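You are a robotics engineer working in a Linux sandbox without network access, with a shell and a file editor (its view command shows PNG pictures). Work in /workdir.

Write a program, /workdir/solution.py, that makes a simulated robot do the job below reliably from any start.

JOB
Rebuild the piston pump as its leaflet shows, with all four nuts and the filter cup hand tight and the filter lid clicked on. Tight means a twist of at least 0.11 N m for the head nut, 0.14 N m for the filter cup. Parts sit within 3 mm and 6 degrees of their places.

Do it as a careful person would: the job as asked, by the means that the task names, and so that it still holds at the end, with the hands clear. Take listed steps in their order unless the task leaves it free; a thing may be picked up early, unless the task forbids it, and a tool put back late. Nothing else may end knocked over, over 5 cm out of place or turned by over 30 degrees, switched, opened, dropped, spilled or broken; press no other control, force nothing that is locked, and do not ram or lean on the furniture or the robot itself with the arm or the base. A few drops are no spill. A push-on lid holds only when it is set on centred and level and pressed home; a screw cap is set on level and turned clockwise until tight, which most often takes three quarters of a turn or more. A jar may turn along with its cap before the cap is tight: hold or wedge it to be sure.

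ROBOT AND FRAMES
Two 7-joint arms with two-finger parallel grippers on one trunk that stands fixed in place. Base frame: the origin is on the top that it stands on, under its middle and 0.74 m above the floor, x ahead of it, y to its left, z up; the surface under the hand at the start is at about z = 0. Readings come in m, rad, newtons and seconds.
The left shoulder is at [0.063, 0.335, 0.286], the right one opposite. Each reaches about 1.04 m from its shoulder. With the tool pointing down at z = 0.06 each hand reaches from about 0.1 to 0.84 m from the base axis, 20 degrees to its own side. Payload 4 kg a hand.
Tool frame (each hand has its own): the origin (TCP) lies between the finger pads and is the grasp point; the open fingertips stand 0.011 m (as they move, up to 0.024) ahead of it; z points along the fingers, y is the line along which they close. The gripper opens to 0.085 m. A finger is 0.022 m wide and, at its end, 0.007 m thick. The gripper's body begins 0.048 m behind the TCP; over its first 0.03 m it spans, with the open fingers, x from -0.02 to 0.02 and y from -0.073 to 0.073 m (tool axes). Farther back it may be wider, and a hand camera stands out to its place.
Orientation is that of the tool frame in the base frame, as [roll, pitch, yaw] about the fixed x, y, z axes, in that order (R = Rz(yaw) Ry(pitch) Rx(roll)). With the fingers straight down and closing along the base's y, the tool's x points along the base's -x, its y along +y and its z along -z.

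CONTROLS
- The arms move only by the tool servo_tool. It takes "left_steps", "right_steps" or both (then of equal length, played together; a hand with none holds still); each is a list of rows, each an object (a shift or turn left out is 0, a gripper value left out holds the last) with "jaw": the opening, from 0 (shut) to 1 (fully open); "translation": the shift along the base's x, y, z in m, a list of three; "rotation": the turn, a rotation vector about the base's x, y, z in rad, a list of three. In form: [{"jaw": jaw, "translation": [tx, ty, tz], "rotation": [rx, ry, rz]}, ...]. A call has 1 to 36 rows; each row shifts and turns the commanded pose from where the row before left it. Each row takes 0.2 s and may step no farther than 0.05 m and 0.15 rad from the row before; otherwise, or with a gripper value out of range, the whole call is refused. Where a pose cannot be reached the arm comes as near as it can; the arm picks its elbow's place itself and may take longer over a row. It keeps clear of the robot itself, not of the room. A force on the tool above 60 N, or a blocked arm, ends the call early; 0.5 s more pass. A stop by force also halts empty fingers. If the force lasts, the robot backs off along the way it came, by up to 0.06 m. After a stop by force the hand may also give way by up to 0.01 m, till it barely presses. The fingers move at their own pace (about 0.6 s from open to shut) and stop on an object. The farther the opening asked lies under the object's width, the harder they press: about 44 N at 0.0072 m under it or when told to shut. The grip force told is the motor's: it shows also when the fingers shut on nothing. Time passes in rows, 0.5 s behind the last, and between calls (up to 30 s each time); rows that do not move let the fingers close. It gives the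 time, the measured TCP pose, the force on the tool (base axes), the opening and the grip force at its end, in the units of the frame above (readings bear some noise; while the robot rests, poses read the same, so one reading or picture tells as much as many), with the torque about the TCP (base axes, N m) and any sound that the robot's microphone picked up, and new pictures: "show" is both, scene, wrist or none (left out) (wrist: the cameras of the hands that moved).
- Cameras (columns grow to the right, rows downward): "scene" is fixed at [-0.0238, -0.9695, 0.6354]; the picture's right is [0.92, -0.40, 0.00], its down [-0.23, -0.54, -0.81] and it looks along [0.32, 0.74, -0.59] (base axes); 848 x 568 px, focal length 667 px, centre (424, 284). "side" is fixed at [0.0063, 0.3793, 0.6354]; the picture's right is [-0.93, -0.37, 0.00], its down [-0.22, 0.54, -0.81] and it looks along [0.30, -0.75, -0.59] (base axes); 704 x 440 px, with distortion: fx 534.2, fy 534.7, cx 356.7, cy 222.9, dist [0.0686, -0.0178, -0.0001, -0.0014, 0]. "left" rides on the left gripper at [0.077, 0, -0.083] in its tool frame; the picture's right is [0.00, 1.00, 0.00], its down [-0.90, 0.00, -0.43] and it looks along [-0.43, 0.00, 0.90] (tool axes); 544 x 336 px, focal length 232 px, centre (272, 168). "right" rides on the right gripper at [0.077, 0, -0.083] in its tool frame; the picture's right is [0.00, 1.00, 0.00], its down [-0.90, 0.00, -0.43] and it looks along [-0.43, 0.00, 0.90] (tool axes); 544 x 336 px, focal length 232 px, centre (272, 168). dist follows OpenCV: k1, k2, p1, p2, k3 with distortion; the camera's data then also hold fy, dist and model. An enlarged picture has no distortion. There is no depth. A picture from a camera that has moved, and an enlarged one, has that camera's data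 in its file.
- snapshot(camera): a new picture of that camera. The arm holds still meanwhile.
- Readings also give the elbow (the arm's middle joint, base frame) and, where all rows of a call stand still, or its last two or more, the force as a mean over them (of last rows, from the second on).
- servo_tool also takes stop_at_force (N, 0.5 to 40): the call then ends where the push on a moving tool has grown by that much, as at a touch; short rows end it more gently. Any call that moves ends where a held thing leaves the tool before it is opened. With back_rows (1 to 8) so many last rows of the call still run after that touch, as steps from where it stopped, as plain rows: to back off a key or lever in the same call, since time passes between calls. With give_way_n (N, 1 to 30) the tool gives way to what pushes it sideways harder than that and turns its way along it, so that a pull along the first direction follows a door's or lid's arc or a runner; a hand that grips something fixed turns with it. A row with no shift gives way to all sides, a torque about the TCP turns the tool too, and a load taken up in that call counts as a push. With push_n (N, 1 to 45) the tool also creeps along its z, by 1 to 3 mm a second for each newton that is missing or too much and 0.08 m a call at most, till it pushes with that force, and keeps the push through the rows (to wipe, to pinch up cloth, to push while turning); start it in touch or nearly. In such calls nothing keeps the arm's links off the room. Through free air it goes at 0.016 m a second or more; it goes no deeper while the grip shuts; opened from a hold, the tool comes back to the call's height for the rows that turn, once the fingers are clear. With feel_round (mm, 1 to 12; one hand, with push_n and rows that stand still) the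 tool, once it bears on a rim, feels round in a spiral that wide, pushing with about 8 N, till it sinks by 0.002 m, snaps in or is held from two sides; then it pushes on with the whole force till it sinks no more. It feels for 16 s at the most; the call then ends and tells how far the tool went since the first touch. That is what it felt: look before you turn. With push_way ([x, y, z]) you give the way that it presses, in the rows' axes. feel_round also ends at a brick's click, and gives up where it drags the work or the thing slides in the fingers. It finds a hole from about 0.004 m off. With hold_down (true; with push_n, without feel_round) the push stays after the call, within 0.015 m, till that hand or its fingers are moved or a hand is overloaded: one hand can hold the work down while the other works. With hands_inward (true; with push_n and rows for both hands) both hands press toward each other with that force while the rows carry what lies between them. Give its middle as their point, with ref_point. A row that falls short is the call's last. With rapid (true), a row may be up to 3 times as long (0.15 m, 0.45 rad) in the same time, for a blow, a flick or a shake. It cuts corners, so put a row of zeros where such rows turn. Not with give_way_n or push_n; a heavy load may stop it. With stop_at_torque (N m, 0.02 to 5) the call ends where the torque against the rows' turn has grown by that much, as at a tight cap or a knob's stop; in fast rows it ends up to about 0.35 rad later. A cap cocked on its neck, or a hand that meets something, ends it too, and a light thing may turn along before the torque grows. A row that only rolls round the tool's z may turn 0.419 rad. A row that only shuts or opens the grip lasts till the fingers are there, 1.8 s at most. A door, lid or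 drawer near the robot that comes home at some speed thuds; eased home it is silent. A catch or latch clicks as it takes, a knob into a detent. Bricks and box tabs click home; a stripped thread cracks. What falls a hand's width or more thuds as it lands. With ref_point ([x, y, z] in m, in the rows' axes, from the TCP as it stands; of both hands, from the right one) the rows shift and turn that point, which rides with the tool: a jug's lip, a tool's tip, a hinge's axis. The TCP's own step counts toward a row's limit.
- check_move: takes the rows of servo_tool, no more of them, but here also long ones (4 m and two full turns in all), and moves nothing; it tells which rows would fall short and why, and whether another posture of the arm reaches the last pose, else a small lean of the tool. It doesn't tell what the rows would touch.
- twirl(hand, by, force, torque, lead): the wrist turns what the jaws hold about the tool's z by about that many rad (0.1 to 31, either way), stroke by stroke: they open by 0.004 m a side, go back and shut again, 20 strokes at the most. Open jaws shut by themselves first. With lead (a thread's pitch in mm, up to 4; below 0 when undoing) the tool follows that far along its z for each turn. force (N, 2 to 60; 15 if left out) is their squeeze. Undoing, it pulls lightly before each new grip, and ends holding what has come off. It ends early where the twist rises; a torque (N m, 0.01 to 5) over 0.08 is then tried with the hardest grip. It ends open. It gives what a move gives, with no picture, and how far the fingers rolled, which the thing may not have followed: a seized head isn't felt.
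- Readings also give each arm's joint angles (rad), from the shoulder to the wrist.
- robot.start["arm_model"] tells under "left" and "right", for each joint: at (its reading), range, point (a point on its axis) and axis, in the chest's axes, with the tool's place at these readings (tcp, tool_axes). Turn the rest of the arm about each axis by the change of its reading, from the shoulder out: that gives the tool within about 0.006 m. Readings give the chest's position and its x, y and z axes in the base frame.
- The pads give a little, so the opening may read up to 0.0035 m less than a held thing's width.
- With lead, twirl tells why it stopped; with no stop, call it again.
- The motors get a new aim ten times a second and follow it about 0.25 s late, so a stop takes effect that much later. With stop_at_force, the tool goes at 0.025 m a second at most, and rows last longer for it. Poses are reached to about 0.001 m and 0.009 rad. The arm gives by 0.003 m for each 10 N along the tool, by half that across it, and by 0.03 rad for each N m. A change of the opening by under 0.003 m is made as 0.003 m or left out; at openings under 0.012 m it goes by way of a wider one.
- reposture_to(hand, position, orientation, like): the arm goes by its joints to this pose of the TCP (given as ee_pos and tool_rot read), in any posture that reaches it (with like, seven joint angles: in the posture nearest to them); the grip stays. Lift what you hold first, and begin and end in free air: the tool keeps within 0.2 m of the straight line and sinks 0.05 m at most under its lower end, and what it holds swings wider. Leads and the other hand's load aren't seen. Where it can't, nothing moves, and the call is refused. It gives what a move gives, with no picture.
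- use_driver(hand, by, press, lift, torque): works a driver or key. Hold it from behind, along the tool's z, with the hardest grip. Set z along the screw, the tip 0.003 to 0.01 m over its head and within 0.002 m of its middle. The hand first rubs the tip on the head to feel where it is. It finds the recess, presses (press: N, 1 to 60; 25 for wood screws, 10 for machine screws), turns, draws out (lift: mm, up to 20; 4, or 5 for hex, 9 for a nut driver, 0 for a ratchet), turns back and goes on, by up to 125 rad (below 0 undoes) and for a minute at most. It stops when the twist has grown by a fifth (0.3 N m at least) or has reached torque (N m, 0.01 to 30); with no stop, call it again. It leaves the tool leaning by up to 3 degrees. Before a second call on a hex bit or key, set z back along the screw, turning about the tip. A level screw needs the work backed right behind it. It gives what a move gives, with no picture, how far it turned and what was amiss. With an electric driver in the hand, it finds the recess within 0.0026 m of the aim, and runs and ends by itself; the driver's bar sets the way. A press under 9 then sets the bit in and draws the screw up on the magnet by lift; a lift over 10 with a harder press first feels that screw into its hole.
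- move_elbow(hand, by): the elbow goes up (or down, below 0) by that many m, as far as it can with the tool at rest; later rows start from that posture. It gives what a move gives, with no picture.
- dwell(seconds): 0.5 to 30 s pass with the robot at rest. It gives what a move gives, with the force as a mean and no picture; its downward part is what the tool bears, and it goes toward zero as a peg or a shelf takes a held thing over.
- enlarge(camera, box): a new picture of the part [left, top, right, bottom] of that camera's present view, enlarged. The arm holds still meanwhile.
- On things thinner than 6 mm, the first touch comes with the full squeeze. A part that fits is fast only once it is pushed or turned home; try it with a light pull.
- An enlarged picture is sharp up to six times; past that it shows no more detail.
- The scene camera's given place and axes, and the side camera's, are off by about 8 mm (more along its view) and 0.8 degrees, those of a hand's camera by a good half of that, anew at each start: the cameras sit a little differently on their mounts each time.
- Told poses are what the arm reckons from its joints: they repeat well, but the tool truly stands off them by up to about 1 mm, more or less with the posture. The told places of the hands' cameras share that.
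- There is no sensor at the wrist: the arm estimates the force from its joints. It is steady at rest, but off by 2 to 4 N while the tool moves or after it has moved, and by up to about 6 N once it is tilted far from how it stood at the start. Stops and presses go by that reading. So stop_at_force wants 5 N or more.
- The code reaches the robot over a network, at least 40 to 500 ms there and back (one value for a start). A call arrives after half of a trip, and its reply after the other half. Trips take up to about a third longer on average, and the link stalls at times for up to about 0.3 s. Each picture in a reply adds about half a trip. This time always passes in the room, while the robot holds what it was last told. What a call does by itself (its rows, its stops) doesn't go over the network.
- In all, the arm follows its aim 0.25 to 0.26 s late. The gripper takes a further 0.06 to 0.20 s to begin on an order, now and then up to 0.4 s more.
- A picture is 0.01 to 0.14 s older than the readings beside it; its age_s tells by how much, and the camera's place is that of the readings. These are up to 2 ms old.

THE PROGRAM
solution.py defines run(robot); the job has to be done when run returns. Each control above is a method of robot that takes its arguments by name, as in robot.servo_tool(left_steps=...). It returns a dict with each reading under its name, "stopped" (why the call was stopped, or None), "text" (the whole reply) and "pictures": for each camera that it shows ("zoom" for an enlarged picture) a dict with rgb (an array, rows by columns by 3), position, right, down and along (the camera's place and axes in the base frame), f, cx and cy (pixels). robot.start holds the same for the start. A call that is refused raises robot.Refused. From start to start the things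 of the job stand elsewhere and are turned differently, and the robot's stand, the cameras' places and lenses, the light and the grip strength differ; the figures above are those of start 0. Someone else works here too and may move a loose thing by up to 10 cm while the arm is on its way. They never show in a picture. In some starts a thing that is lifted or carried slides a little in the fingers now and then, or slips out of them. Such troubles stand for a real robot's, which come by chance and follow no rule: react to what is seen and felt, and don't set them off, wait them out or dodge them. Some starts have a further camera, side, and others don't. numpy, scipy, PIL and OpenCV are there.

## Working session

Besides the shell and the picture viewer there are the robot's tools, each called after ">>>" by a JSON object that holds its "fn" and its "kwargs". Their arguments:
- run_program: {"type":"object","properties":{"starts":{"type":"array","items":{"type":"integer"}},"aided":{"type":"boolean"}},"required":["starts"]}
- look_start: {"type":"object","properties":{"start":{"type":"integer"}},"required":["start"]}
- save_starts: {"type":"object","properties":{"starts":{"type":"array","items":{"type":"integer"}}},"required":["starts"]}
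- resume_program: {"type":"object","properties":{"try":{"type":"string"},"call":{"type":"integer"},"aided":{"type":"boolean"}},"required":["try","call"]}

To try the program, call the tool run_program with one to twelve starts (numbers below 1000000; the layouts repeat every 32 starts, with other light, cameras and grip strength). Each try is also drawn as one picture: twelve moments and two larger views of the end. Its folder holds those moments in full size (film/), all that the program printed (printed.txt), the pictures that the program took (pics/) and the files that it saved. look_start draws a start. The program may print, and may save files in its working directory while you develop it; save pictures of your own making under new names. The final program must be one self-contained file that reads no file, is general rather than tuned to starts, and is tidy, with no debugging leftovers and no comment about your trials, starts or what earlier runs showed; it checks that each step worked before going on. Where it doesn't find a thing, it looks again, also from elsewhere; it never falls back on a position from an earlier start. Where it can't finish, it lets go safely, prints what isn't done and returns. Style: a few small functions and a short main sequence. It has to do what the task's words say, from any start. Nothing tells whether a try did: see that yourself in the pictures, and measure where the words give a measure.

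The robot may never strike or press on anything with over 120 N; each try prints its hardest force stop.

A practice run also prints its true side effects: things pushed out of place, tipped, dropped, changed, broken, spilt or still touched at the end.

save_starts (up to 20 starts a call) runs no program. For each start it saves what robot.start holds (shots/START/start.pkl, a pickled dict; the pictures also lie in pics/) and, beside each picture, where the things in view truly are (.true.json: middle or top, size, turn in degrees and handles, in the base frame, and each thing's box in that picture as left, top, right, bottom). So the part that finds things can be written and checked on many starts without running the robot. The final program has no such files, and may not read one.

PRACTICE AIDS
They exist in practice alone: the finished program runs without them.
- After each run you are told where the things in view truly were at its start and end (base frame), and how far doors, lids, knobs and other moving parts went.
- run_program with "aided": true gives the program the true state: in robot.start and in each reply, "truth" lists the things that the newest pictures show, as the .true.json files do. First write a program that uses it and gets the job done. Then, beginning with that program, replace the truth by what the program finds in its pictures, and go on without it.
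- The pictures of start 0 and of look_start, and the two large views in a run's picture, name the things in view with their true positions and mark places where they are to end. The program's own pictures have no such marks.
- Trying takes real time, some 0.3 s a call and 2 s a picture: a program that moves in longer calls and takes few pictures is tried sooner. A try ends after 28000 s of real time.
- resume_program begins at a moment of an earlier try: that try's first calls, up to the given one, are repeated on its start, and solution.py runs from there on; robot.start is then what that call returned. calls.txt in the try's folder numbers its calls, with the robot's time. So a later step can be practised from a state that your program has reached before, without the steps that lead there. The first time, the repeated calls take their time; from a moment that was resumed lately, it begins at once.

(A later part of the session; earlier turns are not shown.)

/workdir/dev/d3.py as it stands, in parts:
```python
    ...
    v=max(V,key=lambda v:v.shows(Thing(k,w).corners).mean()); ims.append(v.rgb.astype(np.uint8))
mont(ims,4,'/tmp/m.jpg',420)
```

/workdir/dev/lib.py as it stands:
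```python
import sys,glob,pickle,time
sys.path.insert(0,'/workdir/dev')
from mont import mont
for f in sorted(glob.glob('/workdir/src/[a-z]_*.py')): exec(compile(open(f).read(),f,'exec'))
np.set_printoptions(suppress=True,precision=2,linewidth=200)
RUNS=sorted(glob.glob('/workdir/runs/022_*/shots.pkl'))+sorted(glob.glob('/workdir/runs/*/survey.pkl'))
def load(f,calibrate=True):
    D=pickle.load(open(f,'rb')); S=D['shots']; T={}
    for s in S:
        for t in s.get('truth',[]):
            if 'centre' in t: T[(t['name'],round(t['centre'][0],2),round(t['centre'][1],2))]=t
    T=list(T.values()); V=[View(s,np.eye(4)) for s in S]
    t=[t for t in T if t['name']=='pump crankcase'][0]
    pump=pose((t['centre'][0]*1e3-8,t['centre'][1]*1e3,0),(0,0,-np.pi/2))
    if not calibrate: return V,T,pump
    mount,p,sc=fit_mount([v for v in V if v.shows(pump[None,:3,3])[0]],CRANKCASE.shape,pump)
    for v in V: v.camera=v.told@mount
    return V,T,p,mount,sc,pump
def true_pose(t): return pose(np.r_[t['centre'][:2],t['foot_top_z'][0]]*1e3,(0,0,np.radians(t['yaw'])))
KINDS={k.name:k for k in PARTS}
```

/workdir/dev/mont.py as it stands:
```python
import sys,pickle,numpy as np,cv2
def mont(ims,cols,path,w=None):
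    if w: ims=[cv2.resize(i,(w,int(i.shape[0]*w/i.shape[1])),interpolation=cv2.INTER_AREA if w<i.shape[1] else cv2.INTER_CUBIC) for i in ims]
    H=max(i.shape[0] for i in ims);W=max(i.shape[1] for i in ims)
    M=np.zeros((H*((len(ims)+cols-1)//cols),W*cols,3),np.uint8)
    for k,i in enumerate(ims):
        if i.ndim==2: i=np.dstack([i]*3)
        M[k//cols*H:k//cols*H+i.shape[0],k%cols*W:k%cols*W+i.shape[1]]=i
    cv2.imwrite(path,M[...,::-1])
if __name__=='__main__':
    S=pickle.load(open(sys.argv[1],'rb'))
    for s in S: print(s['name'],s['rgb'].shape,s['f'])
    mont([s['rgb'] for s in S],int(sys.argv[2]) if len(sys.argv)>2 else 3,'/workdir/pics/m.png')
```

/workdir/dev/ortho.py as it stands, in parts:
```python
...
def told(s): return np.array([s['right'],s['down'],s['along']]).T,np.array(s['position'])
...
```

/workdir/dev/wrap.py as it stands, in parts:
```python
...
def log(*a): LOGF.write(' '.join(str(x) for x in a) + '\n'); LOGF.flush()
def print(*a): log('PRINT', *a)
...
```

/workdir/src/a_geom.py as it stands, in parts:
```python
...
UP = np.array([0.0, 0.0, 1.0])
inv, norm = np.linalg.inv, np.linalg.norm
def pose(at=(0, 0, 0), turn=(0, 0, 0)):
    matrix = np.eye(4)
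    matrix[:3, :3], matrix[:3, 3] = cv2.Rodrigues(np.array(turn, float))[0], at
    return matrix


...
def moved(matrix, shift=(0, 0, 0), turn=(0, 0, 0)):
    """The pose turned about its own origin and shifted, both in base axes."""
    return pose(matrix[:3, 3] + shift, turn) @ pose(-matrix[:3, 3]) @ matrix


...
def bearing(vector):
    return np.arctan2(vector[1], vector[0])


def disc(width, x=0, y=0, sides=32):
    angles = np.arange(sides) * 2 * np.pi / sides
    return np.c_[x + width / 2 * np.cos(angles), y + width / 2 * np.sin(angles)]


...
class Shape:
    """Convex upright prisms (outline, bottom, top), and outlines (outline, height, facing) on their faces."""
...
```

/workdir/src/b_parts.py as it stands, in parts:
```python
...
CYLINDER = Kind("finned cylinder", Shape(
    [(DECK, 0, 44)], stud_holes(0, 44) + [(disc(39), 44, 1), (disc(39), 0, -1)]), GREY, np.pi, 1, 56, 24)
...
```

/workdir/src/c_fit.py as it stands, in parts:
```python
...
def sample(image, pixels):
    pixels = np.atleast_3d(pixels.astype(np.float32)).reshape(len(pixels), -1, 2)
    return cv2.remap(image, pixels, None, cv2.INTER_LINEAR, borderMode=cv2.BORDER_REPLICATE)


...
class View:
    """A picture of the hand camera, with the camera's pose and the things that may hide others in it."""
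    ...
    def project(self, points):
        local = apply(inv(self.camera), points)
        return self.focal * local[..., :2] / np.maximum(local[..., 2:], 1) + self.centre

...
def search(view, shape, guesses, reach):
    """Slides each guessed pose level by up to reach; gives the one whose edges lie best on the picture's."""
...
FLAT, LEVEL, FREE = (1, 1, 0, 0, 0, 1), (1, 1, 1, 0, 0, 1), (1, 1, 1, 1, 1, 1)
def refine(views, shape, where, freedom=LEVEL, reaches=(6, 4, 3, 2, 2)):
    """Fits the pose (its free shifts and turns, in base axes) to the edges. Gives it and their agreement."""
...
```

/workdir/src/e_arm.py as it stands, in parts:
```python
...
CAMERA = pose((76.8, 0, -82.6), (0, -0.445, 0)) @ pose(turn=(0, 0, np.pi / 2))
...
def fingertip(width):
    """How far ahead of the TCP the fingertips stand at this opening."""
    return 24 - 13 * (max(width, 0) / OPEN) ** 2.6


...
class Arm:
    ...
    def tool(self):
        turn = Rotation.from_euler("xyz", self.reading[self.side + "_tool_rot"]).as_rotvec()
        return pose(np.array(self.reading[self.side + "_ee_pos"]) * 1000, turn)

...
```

>>> {"fn": "run_program", "kwargs": {"starts": [66,67,72,74]}}

```text
start 66: the program ran to its end; ended at 541 s after 226 calls; force stops 0; side effects: none; picture: runs/023_start66/film.png
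truly, at the start (base frame, m): finned cylinder middle [0.27, 0.055, 0.022], turned 100.0 degrees; piston middle [0.538, 0.169, 0.033], turned 155.0 degrees; valve plate middle [0.371, 0.036, 0.016], turned -99.0 degrees; disc valve middle [0.297, -0.433, 0.008], turned 161.0 degrees; disc valve middle [0.142, 0.034, 0.008], turned 153.0 degrees; cylinder head middle [0.458, -0.004, 0.018], turned 101.0 degrees; pleated filter middle [0.379, -0.28, 0.013], turned 164.0 degrees; head nut middle [0.253, -0.089, 0.008], turned 118.0 degrees; head nut middle [0.151, -0.409, 0.008], turned -177.0 degrees; head nut middle [0.195, -0.142, 0.008], turned -84.0 degrees; head nut middle [0.49, -0.173, 0.008], turned 118.0 degrees; filter cup middle [0.459, -0.251, 0.015], turned -117.0 degrees; filter lid middle [0.374, -0.41, 0.009], turned 5.0 degrees; pump leaflet middle [0.617, -0.088, 0.133], turned -90.0 degrees; pump crankcase middle [0.338, -0.105, 0.067], turned -90.0 degrees; short plate rest middle [0.371, 0.036, 0.006], turned -99.0 degrees
truly, at the end (base frame, m): finned cylinder middle [0.331, -0.105, 0.072], turned 90.0 degrees; piston middle [0.538, 0.169, 0.033], turned 155.0 degrees; valve plate middle [0.371, 0.036, 0.016], turned -99.0 degrees; disc valve middle [0.297, -0.433, 0.008], turned 161.0 degrees; disc valve middle [0.142, 0.034, 0.008], turned 153.0 degrees; cylinder head middle [0.458, -0.004, 0.018], turned 101.0 degrees; pleated filter middle [0.379, -0.28, 0.013], turned 164.0 degrees; head nut middle [0.253, -0.089, 0.008], turned 118.0 degrees; head nut middle [0.151, -0.409, 0.008], turned -177.0 degrees; head nut middle [0.195, -0.142, 0.008], turned -84.0 degrees; head nut middle [0.49, -0.173, 0.008], turned 118.0 degrees; filter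 cup middle [0.459, -0.251, 0.015], turned -117.0 degrees; filter lid middle [0.374, -0.41, 0.009], turned 5.0 degrees; piston block middle [0.395, 0.157, 0.016], turned -90.0 degrees; pump leaflet middle [0.617, -0.088, 0.133], turned -90.0 degrees; short plate rest middle [0.371, 0.036, 0.006], turned -99.0 degrees
truly, parts that move: light switch rocker turns from -7 (shut) to 7 (open) degrees: 7 at the start, 7 to 7 on the way, 7 at the end

start 67: the program ran to its end; ended at 407 s after 197 calls; force stops 0; side effects: none; picture: runs/023_start67/film.png
truly, at the start (base frame, m): finned cylinder middle [0.407, -0.084, 0.022], turned -95.0 degrees; piston middle [0.42, 0.081, 0.033], turned 78.0 degrees; valve plate middle [0.259, 0.085, 0.016], turned -119.0 degrees; disc valve middle [0.144, 0.015, 0.008], turned -29.0 degrees; disc valve middle [0.145, -0.383, 0.008], turned 124.0 degrees; cylinder head middle [0.072, 0.134, 0.018], turned 162.0 degrees; pleated filter middle [0.363, -0.199, 0.013], turned -179.0 degrees; head nut middle [0.429, -0.153, 0.008], turned 166.0 degrees; head nut middle [0.373, -0.383, 0.008], turned -25.0 degrees; head nut middle [0.406, -0.278, 0.008], turned -166.0 degrees; head nut middle [0.424, -0.351, 0.008], turned 28.0 degrees; filter cup middle [0.416, 0.007, 0.015], turned -169.0 degrees; filter lid middle [0.289, -0.371, 0.009], turned 179.0 degrees; pump leaflet middle [0.564, -0.055, 0.133], turned -90.0 degrees; pump crankcase middle [0.288, -0.055, 0.067], turned -90.0 degrees; short plate rest middle [0.259, 0.085, 0.006], turned -119.0 degrees
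truly, at the end (base frame, m): finned cylinder middle [0.28, -0.055, 0.072], turned -90.0 degrees; piston middle [0.42, 0.081, 0.033], turned 78.0 degrees; valve plate middle [0.259, 0.085, 0.016], turned -119.0 degrees; disc valve middle [0.144, 0.015, 0.008], turned -29.0 degrees; disc valve middle [0.145, -0.383, 0.008], turned 124.0 degrees; cylinder head middle [0.072, 0.134, 0.018], turned 162.0 degrees; pleated filter middle [0.363, -0.199, 0.013], turned -179.0 degrees; head nut middle [0.429, -0.153, 0.008], turned 166.0 degrees; head nut middle [0.373, -0.383, 0.008], turned -25.0 degrees; head nut middle [0.406, -0.278, 0.008], turned -166.0 degrees; head nut middle [0.424, -0.351, 0.008], turned 28.0 degrees; filter cup middle [0.416, 0.007, 0.015], turned -169.0 degrees; filter lid middle [0.289, -0.371, 0.009], turned 179.0 degrees; pump leaflet middle [0.564, -0.055, 0.133], turned -90.0 degrees; piston block middle [0.345, 0.207, 0.016], turned -90.0 degrees; short plate rest middle [0.259, 0.085, 0.006], turned -119.0 degrees

start 72: the program ran to its end; ended at 110 s after 58 calls; force stops 0; side effects: pump barrel is still touched; picture: runs/023_start72/film.png
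truly, at the start (base frame, m): finned cylinder middle [0.085, -0.128, 0.022], turned 171.0 degrees; piston middle [0.155, 0.006, 0.033], turned 84.0 degrees; valve plate middle [0.409, 0.037, 0.016], turned -107.0 degrees; disc valve middle [0.378, -0.077, 0.008], turned -19.0 degrees; disc valve middle [0.445, -0.224, 0.008], turned -123.0 degrees; cylinder head middle [0.205, 0.143, 0.018], turned 143.0 degrees; pleated filter middle [0.419, -0.129, 0.013], turned 100.0 degrees; head nut middle [0.177, -0.147, 0.008], turned -118.0 degrees; head nut middle [0.388, -0.275, 0.008], turned 122.0 degrees; head nut middle [0.137, -0.248, 0.008], turned -164.0 degrees; head nut middle [0.225, -0.38, 0.008], turned -72.0 degrees; filter cup middle [0.352, -0.203, 0.015], turned 87.0 degrees; filter lid middle [0.324, -0.327, 0.009], turned -26.0 degrees; pump leaflet middle [0.568, -0.067, 0.133], turned -90.0 degrees; pump crankcase middle [0.288, -0.055, 0.067], turned -90.0 degrees; short plate rest middle [0.409, 0.037, 0.006], turned -107.0 degrees
truly, at the end (base frame, m): finned cylinder middle [0.279, -0.116, 0.288], turned -90.0 degrees; piston middle [0.155, 0.006, 0.033], turned 84.0 degrees; valve plate middle [0.409, 0.037, 0.016], turned -107.0 degrees; disc valve middle [0.378, -0.077, 0.008], turned -19.0 degrees; disc valve middle [0.445, -0.224, 0.008], turned -123.0 degrees; cylinder head middle [0.205, 0.143, 0.018], turned 143.0 degrees; pleated filter middle [0.419, -0.129, 0.013], turned 100.0 degrees; head nut middle [0.177, -0.147, 0.008], turned -118.0 degrees; head nut middle [0.388, -0.275, 0.008], turned 122.0 degrees; head nut middle [0.137, -0.248, 0.008], turned -164.0 degrees; head nut middle [0.225, -0.38, 0.008], turned -72.0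 degrees; filter cup middle [0.352, -0.203, 0.015], turned 87.0 degrees; filter lid middle [0.324, -0.327, 0.009], turned -26.0 degrees; pump crankcase middle [0.288, -0.055, 0.067], turned -90.0 degrees; pegged nut block middle [0.205, -0.245, 0.009], turned -90.0 degrees; pump leaflet middle [0.568, -0.067, 0.133], turned -90.0 degrees

start 74: the program ran to its end; ended at 312 s after 151 calls; force stops 0; side effects: none; picture: runs/023_start74/film.png
truly, at the start (base frame, m): finned cylinder middle [0.137, -0.017, 0.022], turned 93.0 degrees; piston middle [0.447, 0.031, 0.033], turned -125.0 degrees; valve plate middle [0.377, 0.052, 0.016], turned -90.0 degrees; disc valve middle [0.324, 0.011, 0.008], turned -114.0 degrees; disc valve middle [0.3, -0.194, 0.008], turned -177.0 degrees; cylinder head middle [0.094, 0.101, 0.018], turned -62.0 degrees; pleated filter middle [0.084, -0.202, 0.013], turned 97.0 degrees; head nut middle [0.129, -0.099, 0.008], turned 148.0 degrees; head nut middle [0.195, -0.063, 0.008], turned -13.0 degrees; head nut middle [0.209, -0.127, 0.008], turned 173.0 degrees; head nut middle [0.484, -0.232, 0.008], turned 93.0 degrees; filter cup middle [0.444, -0.062, 0.015], turned -93.0 degrees; filter lid middle [0.463, -0.362, 0.009], turned 74.0 degrees; pump leaflet middle [0.614, -0.105, 0.133], turned -90.0 degrees; pump crankcase middle [0.338, -0.105, 0.067], turned -90.0 degrees; short plate rest middle [0.377, 0.052, 0.006], turned -90.0 degrees
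truly, at the end (base frame, m): finned cylinder middle [0.137, -0.017, 0.022], turned 93.0 degrees; piston middle [0.447, 0.031, 0.033], turned -125.0 degrees; valve plate middle [0.377, 0.052, 0.016], turned -90.0 degrees; disc valve middle [0.324, 0.011, 0.008], turned -114.0 degrees; disc valve middle [0.3, -0.194, 0.008], turned -177.0 degrees; cylinder head middle [0.094, 0.101, 0.018], turned -62.0 degrees; pleated filter middle [0.084, -0.202, 0.013], turned 97.0 degrees; head nut middle [0.129, -0.099, 0.008], turned 148.0 degrees; head nut middle [0.195, -0.063, 0.008], turned -13.0 degrees; head nut middle [0.209, -0.127, 0.008], turned 173.0 degrees; head nut middle [0.484, -0.232, 0.008], turned 93.0 degrees; filter cup middle [0.444, -0.062, 0.015], turned -93.0 degrees; filter lid middle [0.463, -0.362, 0.009], turned 74.0 degrees; clutch leaflet middle [0.614, 0.65, 0.133], turned -90.0 degrees
```

```bash
cd /workdir; cat > lg.sh <<'E'
#!/bin/bash
# lg.sh run_dir [from_pattern] : compact log
sed -E 's/ \|q .* el [0-9.]+ \|//; s/servo //' runs/$1/log.txt | cut -c1-${W:-190}
E
chmod +x lg.sh; for s in 66 67 72 74; do echo == $s; ./lg.sh 023_start$s | grep -vE "^  #|found" | head -24; done
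```

```text
== 66
SURVEY
 mount [ 1.56 -5.08  4.99] [-1.42  8.28 -2.7 ] pump [ 331.33 -104.35   -0.  ] yaw 90.1 tilt [0. 0.]
STEP 0 finned cylinder call 30 real 63
 fit 1 hover finned cylinder [278.8   49.24   0.  ] yaw 92.7 tilt [0. 0.] moved [ 7.92 -6.31  0.  ] score 0.10
PRINT Trying again: the finned cylinder is not where it was seen.
SURVEY
 mount [ 1.56 -5.08  4.99] [-1.42  8.28 -2.7 ] pump [ 331.23 -104.32    0.  ] yaw 90.1 tilt [0. 0.]
 fit 2 hover finned cylinder [289.99 128.25   0.  ] yaw 100.8 tilt [0. 0.] moved [-0.06  0.28  0.  ] score 0.84
 fit 3 measure_load [332.53 -44.58 150.55] yaw -90.1 tilt [-0.32 -0.11] score 0.72
 fit  measure_load(free) [332.47 -44.96 150.68] yaw -90.1 tilt [-0.24  0.39] score 0.86
 fit 4 measure_pump [ 331.41 -104.33    0.03] yaw 90.2 tilt [0. 0.] score 0.70
 fit 5 measure_load [ 331.32 -104.63  137.6 ] yaw -89.5 tilt [-0.08 -0.  ] score 0.64
 fit  measure_load(free) [ 331.29 -105.15  137.81] yaw -89.6 tilt [-0.06  0.67] score 0.84
 fit 6 measure_load [ 332.   -103.99   49.93] yaw -89.5 tilt [-0.11 -0.34] score 0.68
 fit  measure_load(free) [ 331.96 -104.29   50.01] yaw -89.5 tilt [-0.06  0.02] score 0.74
 fit 7 seen_in_place [ 331.76 -104.09   50.14] yaw 90.5 tilt [0. 0.] score 0.83
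STEP 1 piston call 80 real 140
 fit 8 hover piston [539.65 169.09  -0.  ] yaw -1.5 tilt [0. 0.] moved [ 0.17  0.02 -0.  ] score 0.35
PRINT Trying again: the piston is not where it was seen.
SURVEY
 mount [ 1.56 -5.08  4.99] [-1.42  8.28 -2.7 ] pump [ 331.52 -104.15   -0.  ] yaw 90.1 tilt [0. 0.]
 fit 9 hover piston [539.69 169.06  -0.  ] yaw 1.6 tilt [0. 0.] moved [ 0.37 -0.19 -0.  ] score 0.34
PRINT Trying again: the piston is not where it was seen.
SURVEY
== 67
SURVEY
 mount [ 2.15 -3.13 -4.98] [-3.64  0.49  2.55] pump [281.16 -54.03   0.  ] yaw 90.1 tilt [0. 0.]
STEP 0 finned cylinder call 30 real 58
 fit 1 hover finned cylinder [407.26 -83.38   0.  ] yaw 85.4 tilt [0. 0.] moved [-0.98 -0.41  0.  ] score 0.86
 fit 2 measure_load [282.01   6.05 149.58] yaw -90.1 tilt [0.03 0.17] score 0.80
 fit  measure_load(free) [282.24   5.81 149.65] yaw -90.2 tilt [-0.34  0.47] score 0.87
 fit 3 measure_pump [280.76 -54.21  -0.2 ] yaw 90.1 tilt [0. 0.] score 0.74
 fit 4 measure_load [280.65 -53.93 137.57] yaw -89.6 tilt [0.13 0.14] score 0.79
 fit  measure_load(free) [280.95 -54.17 137.65] yaw -89.7 tilt [-0.36  0.42] score 0.86
 fit 5 measure_load [280.32 -54.08  50.12] yaw -89.5 tilt [ 0.44 -0.04] score 0.71
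 fit  measure_load(free) [280.67 -54.21  50.16] yaw -89.6 tilt [-0.14  0.11] score 0.75
 fit 6 seen_in_place [280.68 -53.58  49.88] yaw 90.4 tilt [0. 0.] score 0.80
STEP 1 piston call 52 real 89
 fit 7 hover piston [420.47  82.02  -0.  ] yaw -1.6 tilt [0. 0.] moved [-0.78 -0.49 -0.  ] score 0.35
PRINT Trying again: the piston is not where it was seen.
SURVEY
 mount [ 2.15 -3.13 -4.98] [-3.64  0.49  2.55] pump [281.55 -53.6   -0.  ] yaw 90.0 tilt [0. 0.]
 fit 8 hover piston [420.45  82.07  -0.  ] yaw -1.7 tilt [0. 0.] moved [-0.79  0.02 -0.  ] score 0.41
PRINT Trying again: the piston is not where it was seen.
SURVEY
 mount [ 2.15 -3.13 -4.98] [-3.64  0.49  2.55] pump [281.42 -53.81  -0.  ] yaw 90.1 tilt [0. 0.]
 fit 9 hover piston [420.57  81.69  -0.  ] yaw 2.8 tilt [0. 0.] moved [-0.66 -0.27 -0.  ] score 0.36
PRINT Trying again: the piston is not where it was seen.
SURVEY
== 72
SURVEY
 mount [ 2.49 -0.79  3.47] [ 3.51 -0.78 -1.66] pump [279.94 -55.47   0.  ] yaw 90.0 tilt [0. 0.]
STEP 0 finned cylinder call 30 real 62
 fit 1 hover finned cylinder [  84.72 -128.7     0.  ] yaw 170.8 tilt [0. 0.] moved [-0.26 -0.36  0.  ] score 0.90
 fit 2 measure_load [ 282.1  -110.89  149.26] yaw 90.5 tilt [0.08 0.23] score 0.27
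 fit  measure_load(free) [ 281.96 -111.52  148.45] yaw 90.6 tilt [-0.06  0.62] score 0.32
PRINT Trying again: the finned cylinder was not seen in the fingers.
 fit 3 measure_load [ 282.06 -117.61  149.25] yaw 90.1 tilt [0.03 0.34] score 0.28
 fit  measure_load(free) [ 283.18 -118.17  149.07] yaw 90.5 tilt [-1.8   1.44] score 0.29
PRINT Trying again: the finned cylinder was not seen in the fingers.
 fit 4 measure_load [ 281.91 -117.64  148.74] yaw 90.7 tilt [-0.03  0.23] score 0.29
 fit  measure_load(free) [ 282.81 -118.03  148.57] yaw 90.9 tilt [-1.52  1.01] score 0.29
PRINT Trying again: the finned cylinder was not seen in the fingers.
 fit 5 measure_load [ 281.51 -117.26  149.5 ] yaw 90.5 tilt [0.23 0.29] score 0.29
 fit  measure_load(free) [ 282.46 -117.15  149.62] yaw 90.8 tilt [-1.17  0.34] score 0.29
PRINT Trying again: the finned cylinder was not seen in the fingers.
 fit 6 measure_load [ 281.9  -117.85  148.78] yaw 90.6 tilt [0.08 0.23] score 0.30
 fit  measure_load(free) [ 282.73 -118.01  148.74] yaw 90.8 tilt [-1.22  0.7 ] score 0.29
PRINT Trying again: the finned cylinder was not seen in the fingers.
 fit 7 measure_load [ 281.5  -118.14  149.33] yaw 90.3 tilt [-0.08 -0.23] score 0.27
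 fit  measure_load(free) [ 282.82 -118.67  149.24] yaw 90.9 tilt [-1.92  0.83] score 0.29
PRINT Stopped: the finned cylinder was not seen in the fingers. Not done: finned cylinder, piston, valve plate, disc valve, disc valve, cylinder head.
END real 99
== 74
SURVEY
 mount [-3.93  0.82 -0.6 ] [1.75 7.02 4.6 ] pump [ 330.07 -104.95   -0.  ] yaw 90.0 tilt [0. 0.]
STEP 0 finned cylinder call 30 real 60
PRINT Trying again: there is no way to grip the finned cylinder.
SURVEY
 mount [-3.93  0.82 -0.6 ] [1.75 7.02 4.6 ] pump [ 330.18 -104.88    0.  ] yaw 90.1 tilt [0. 0.]
PRINT Trying again: there is no way to grip the finned cylinder.
SURVEY
 mount [-3.93  0.82 -0.6 ] [1.75 7.02 4.6 ] pump [ 330.25 -105.14   -0.  ] yaw 90.1 tilt [0. 0.]
PRINT Trying again: there is no way to grip the finned cylinder.
SURVEY
 mount [-3.93  0.82 -0.6 ] [1.75 7.02 4.6 ] pump [ 330.32 -105.08   -0.  ] yaw 90.2 tilt [0. 0.]
PRINT Trying again: there is no way to grip the finned cylinder.
SURVEY
 mount [-3.93  0.82 -0.6 ] [1.75 7.02 4.6 ] pump [ 330.14 -104.87   -0.  ] yaw 90.2 tilt [0. 0.]
PRINT Trying again: there is no way to grip the finned cylinder.
SURVEY
 mount [-3.93  0.82 -0.6 ] [1.75 7.02 4.6 ] pump [ 330.14 -105.06    0.  ] yaw 90.1 tilt [0. 0.]
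PRINT Stopped: there is no way to grip the finned cylinder. Not done: finned cylinder, piston, valve plate, disc valve, disc valve, cylinder head.
END real 272
```

```bash
cd /workdir; cat > vv.py <<'E'
"""vv.py run:n,n,... run:n ... [cols]"""
import sys,cv2,glob
sys.path.insert(0,'/workdir/dev')
from mont import mont
ims=[];cols=3;w=None
for a in sys.argv[1:]:
    if ':' not in a:
        if int(a)<20: cols=int(a)
        else: w=int(a)
        continue
    r,ns=a.split(':'); d=glob.glob('/workdir/runs/'+r.replace('_','_start'))[0]
    for n in ns.split(','):
        for k in (range(int(n.split('-')[0]),int(n.split('-')[1])+1) if '-' in n else [int(n)]):
            i=cv2.imread(d+'/v%03d.jpg'%k)
            if i is not None: ims.append(i[...,::-1])
mont(ims,cols,'/tmp/m.jpg',w)
E
python vv.py 023_66:3,4,8 023_67:7 023_72:2,3; ./lg.sh 023_start74 | sed -n '/STEP 0/,/PRINT/p' | head; ./lg.sh 023_start72 | sed -n '/STEP 0/,/PRINT/p'; grep found runs/023_start74/log.txt | head -12
```

```text
STEP 0 finned cylinder call 30 real 60
PRINT Trying again: there is no way to grip the finned cylinder.
STEP 0 finned cylinder call 30 real 62
  #32 71.3 16  [  81.7 -127.5  162.1] F [0.5, 0.1, 2.2] Mz -0.11 w 68.4 0.1
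  #33 74.5 2 {'stop_at_force': 14} [  82.2 -128.4  106.5] F [0.0, 0.4, 2.0] Mz -0.07 w 68.0 0.0
 fit 1 hover finned cylinder [  84.72 -128.7     0.  ] yaw 170.8 tilt [0. 0.] moved [-0.26 -0.36  0.  ] score 0.90
  #36 76.9 2  [  81.7 -127.6   71.7] F [1.6, -0.4, 2.1] Mz 0.03 w 68.0 0.1
  #37 79.1 6 {'stop_at_force': 8} [  81.4 -126.    46.7] F [1.0, -0.3, 1.5] Mz -0.01 w 68.4 0.1
  #38 81.2 2  [  81.3 -127.    46.6] F [0.4, 0.3, 1.7] Mz -0.07 w 56.0 21.7
  #39 82.7 3  [  81.5 -126.6   86.2] F [0.2, 0.6, -1.4] Mz -0.12 w 56.0 21.6
  #40 88.8 18  [ 280.  -119.7  211.8] F [0.4, 1.9, -1.3] Mz -0.02 w 56.0 21.9
  #41 90.3 1 {'stop_at_force': 14} [ 279.9 -118.7  195.2] F [0.4, 0.3, -1.7] Mz 0.11 w 56.0 21.5
 fit 2 measure_load [ 282.1  -110.89  149.26] yaw 90.5 tilt [0.08 0.23] score 0.27
 fit  measure_load(free) [ 281.96 -111.52  148.45] yaw 90.6 tilt [-0.06  0.62] score 0.32
PRINT Trying again: the finned cylinder was not seen in the fingers.
 found finned cylinder 0.86@138,-17,22
 found piston 0.73@447,32,33
 found valve plate 0.66@378,51,16
 found disc valve 0.76@300,-194,8 0.71@324,11,8 0.63@223,345,19(tilted) 0.59@223,299,20 0.56@223,254,20 0.44@138,-333,19(tilted)
 found cylinder head 0.62@95,101,17
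 found head nut 0.76@209,-127,8 0.76@195,-63,8 0.76@484,-232,8 0.73@129,-99,8 0.56@672,122,7(tilted) 0.52@298,298,20 0.51@578,-853,19(tilted) 0.51@298,254,20 0.50@299,342,20 0.45@632,-457,7(tilted)
 found filter cup 0.71@445,-62,15
 found pleated filter 0.87@85,-202,13
 found filter lid 0.79@464,-361,7
 found nut block 0.57@255,-294,6
 found piston block 0.61@396,157,16
 found leaflet 0.38@612,-106,132
```

View /tmp/m.jpg

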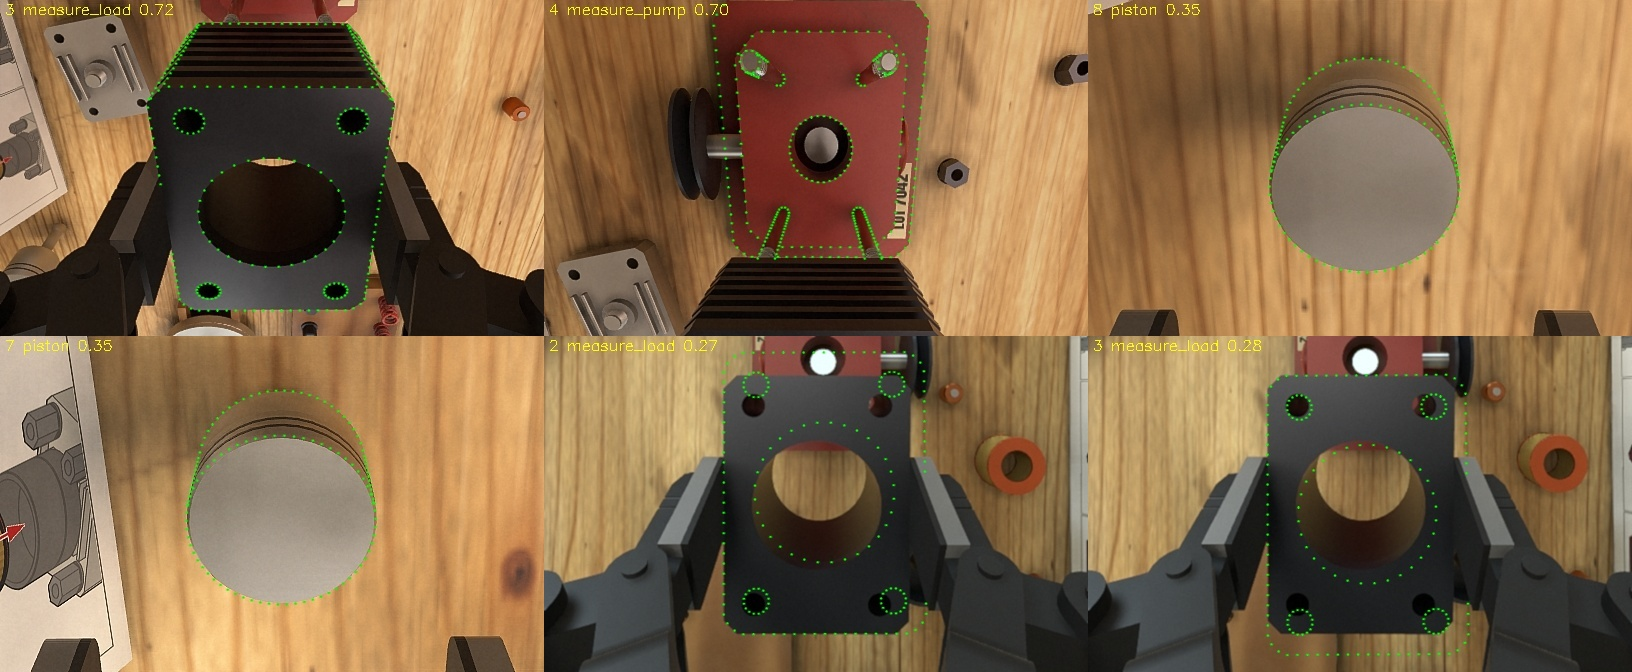

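```bash
cd /workdir/dev; cat > s1.py <<'E'
from lib import *
def views(run,i):
    st=pickle.load(open(f'/workdir/runs/{run}/state{i}.pkl','rb')); S=pickle.load(open(f'/workdir/runs/{run}/shots{i}.pkl','rb')); V=[View(s,st['mount']) for s in S]
    for v in V: v.tool=v.told@inv(CAMERA)
    return V,st
def desc(w): return '%s yaw %.1f tilt %s' % (w[:3, 3], np.degrees(bearing(w[:, 0])), np.degrees(w[:2, 2]))
if __name__=='__main__':
    V,st=views('023_start72',0)
    for v in V[1:4]:
        base=v.tool@pose((0,0,24+fingertip(56)),(np.pi,0,0))
        g=[moved(base,dz*UP,t*v.tool[:3,1]) for dz in np.arange(0,-20,-2.5) for t in (0,-.1,.1)]
        w,s=refine([v],CYLINDER.shape,search(v,CYLINDER.shape,g,5),FREE); print(desc(inv(base)@w),s)
    for run in ('023_start66','023_start67'):
        V,st=views(run,1); v=V[0]; w=[w for n,w,s in st['things'] if n=='piston'][0]
        for top,d in ((65.7,37.6),(65.7,37),(65.7,36.5),(65,37),(66,36.6)):
            sh=Shape([(disc(d), 39, top), (disc(10, sides=12), 0, 39)]); w2,s=refine([v],sh,search(v,sh,[w],6),FLAT); w3,s3=refine([v],sh,w2); print(top,d,'%.2f'%s,w3[2,3].round(1),'%.2f'%s3)
        up=np.array([v.camera[0,3],v.camera[1,3],0])-w2[:3,3]; up/=norm(up); zs=np.arange(36,67,0.5)
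        print(np.c_[zs,sample(v.rgb,v.project(w2[:3,3]+18.8*up+zs[:,None]*UP))[:,0].mean(1)].round(1).tolist())
E
python s1.py
```

```text
[-8.34 -0.24 -2.23] yaw -0.1 tilt [7.85 0.23] 0.19171035301285874
[-8.43 -0.03 -2.22] yaw -0.0 tilt [ 7.85 -0.13] 0.18778909107847333
[-8.44 -0.38 -2.04] yaw 0.4 tilt [7.78 0.96] 0.17100991267692547
65.7 37.6 0.35 -1.8 0.44
65.7 37 0.52 -0.4 0.57
65.7 36.5 0.40 1.5 0.59
65 37 0.58 0.2 0.56
66 36.6 0.56 0.8 0.61
[[36.0, 74.5], [36.5, 73.1], [37.0, 70.4], [37.5, 66.2], [38.0, 63.3], [38.5, 63.2], [39.0, 62.7], [39.5, 59.3], [40.0, 80.5], [40.5, 89.6], [41.0, 91.0], [41.5, 89.4], [42.0, 89.1], [42.5, 89.0], [43.0, 88.7], [43.5, 88.3], [44.0, 87.4], [44.5, 84.9], [45.0, 83.7], [45.5, 83.6], [46.0, 83.6], [46.5, 82.8], [47.0, 82.1], [47.5, 81.2], [48.0, 80.3], [48.5, 79.9], [49.0, 79.5], [49.5, 79.1], [50.0, 80.0], [50.5, 81.6], [51.0, 82.3], [51.5, 81.0], [52.0, 80.1], [52.5, 92.3], [53.0, 94.2], [53.5, 94.3], [54.0, 94.7], [54.5, 95.6], [55.0, 96.7], [55.5, 92.8], [56.0, 59.7], [56.5, 47.2], [57.0, 55.6], [57.5, 95.5], [58.0, 110.7], [58.5, 107.4], [59.0, 108.7], [59.5, 106.1], [60.0, 84.8], [60.5, 48.4], [61.0, 46.3], [61.5, 103.2], [62.0, 107.5], [62.5, 103.0], [63.0, 102.3], [63.5, 101.4], [64.0, 100.5], [64.5, 99.5], [65.0, 98.6], [65.5, 96.7], [66.0, 98.5], [66.5, 97.3]]
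65.7 37.6 0.35 -1.8 0.52
65.7 37 0.51 0.3 0.52
65.7 36.5 0.39 1.6 0.57
65 37 0.53 0.4 0.48
66 36.6 0.54 1.0 0.56
[[36.0, 90.3], [36.5, 86.1], [37.0, 82.8], [37.5, 80.3], [38.0, 75.1], [38.5, 74.1], [39.0, 73.2], [39.5, 71.9], [40.0, 90.0], [40.5, 96.1], [41.0, 95.8], [41.5, 93.3], [42.0, 92.3], [42.5, 91.8], [43.0, 89.6], [43.5, 85.4], [44.0, 84.5], [44.5, 86.2], [45.0, 87.8], [45.5, 88.2], [46.0, 86.2], [46.5, 87.0], [47.0, 86.2], [47.5, 85.2], [48.0, 85.0], [48.5, 85.2], [49.0, 85.9], [49.5, 85.4], [50.0, 83.8], [50.5, 81.9], [51.0, 81.2], [51.5, 83.4], [52.0, 79.4], [52.5, 77.7], [53.0, 77.7], [53.5, 76.4], [54.0, 74.3], [54.5, 73.8], [55.0, 80.2], [55.5, 82.3], [56.0, 54.8], [56.5, 26.1], [57.0, 36.1], [57.5, 80.6], [58.0, 75.5], [58.5, 72.3], [59.0, 75.1], [59.5, 77.6], [60.0, 48.3], [60.5, 25.8], [61.0, 45.4], [61.5, 76.7], [62.0, 76.4], [62.5, 75.9], [63.0, 73.8], [63.5, 74.0], [64.0, 75.9], [64.5, 74.6], [65.0, 74.6], [65.5, 80.3], [66.0, 81.4], [66.5, 84.7]]
```

```bash
cd /workdir/dev; cat > s2.py <<'E'
from s1 import *
V,st=views('023_start72',0)
for v in V[1:4]:
    base=pose((282,-117,149.3),(0,0,np.pi/2)); print(np.degrees(np.arctan2(v.tool[2,0],-v.tool[2,2])))
    g=[moved(base,dz*UP,t*v.tool[:3,1]) for dz in np.arange(0,-20,-2.5) for t in (0,-.1,.1)]
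    w,s=refine([v],CYLINDER.shape,search(v,CYLINDER.shape,g,8),FREE); print(desc(w),s, desc(inv(v.tool)@w))
E
python s2.py
```

```text
26.09267541622578
[ 279.81 -115.32  140.86] yaw 90.1 tilt [ 0.09 -1.77] 0.8415324707705669 [-19.95   0.05  50.11] yaw 0.0 tilt [23.6  -0.06]
26.052408319908505
[ 280.19 -115.69  141.92] yaw 89.6 tilt [-0.11 -1.65] 0.845743307792121 [-20.03   0.06  50.14] yaw 0.0 tilt [23.67 -0.1 ]
26.092452152333525
[ 280.   -115.73  141.44] yaw 90.1 tilt [-0.12 -1.78] 0.8412445694112469 [-19.96   0.07  50.12] yaw 0.0 tilt [23.59 -0.1 ]
```

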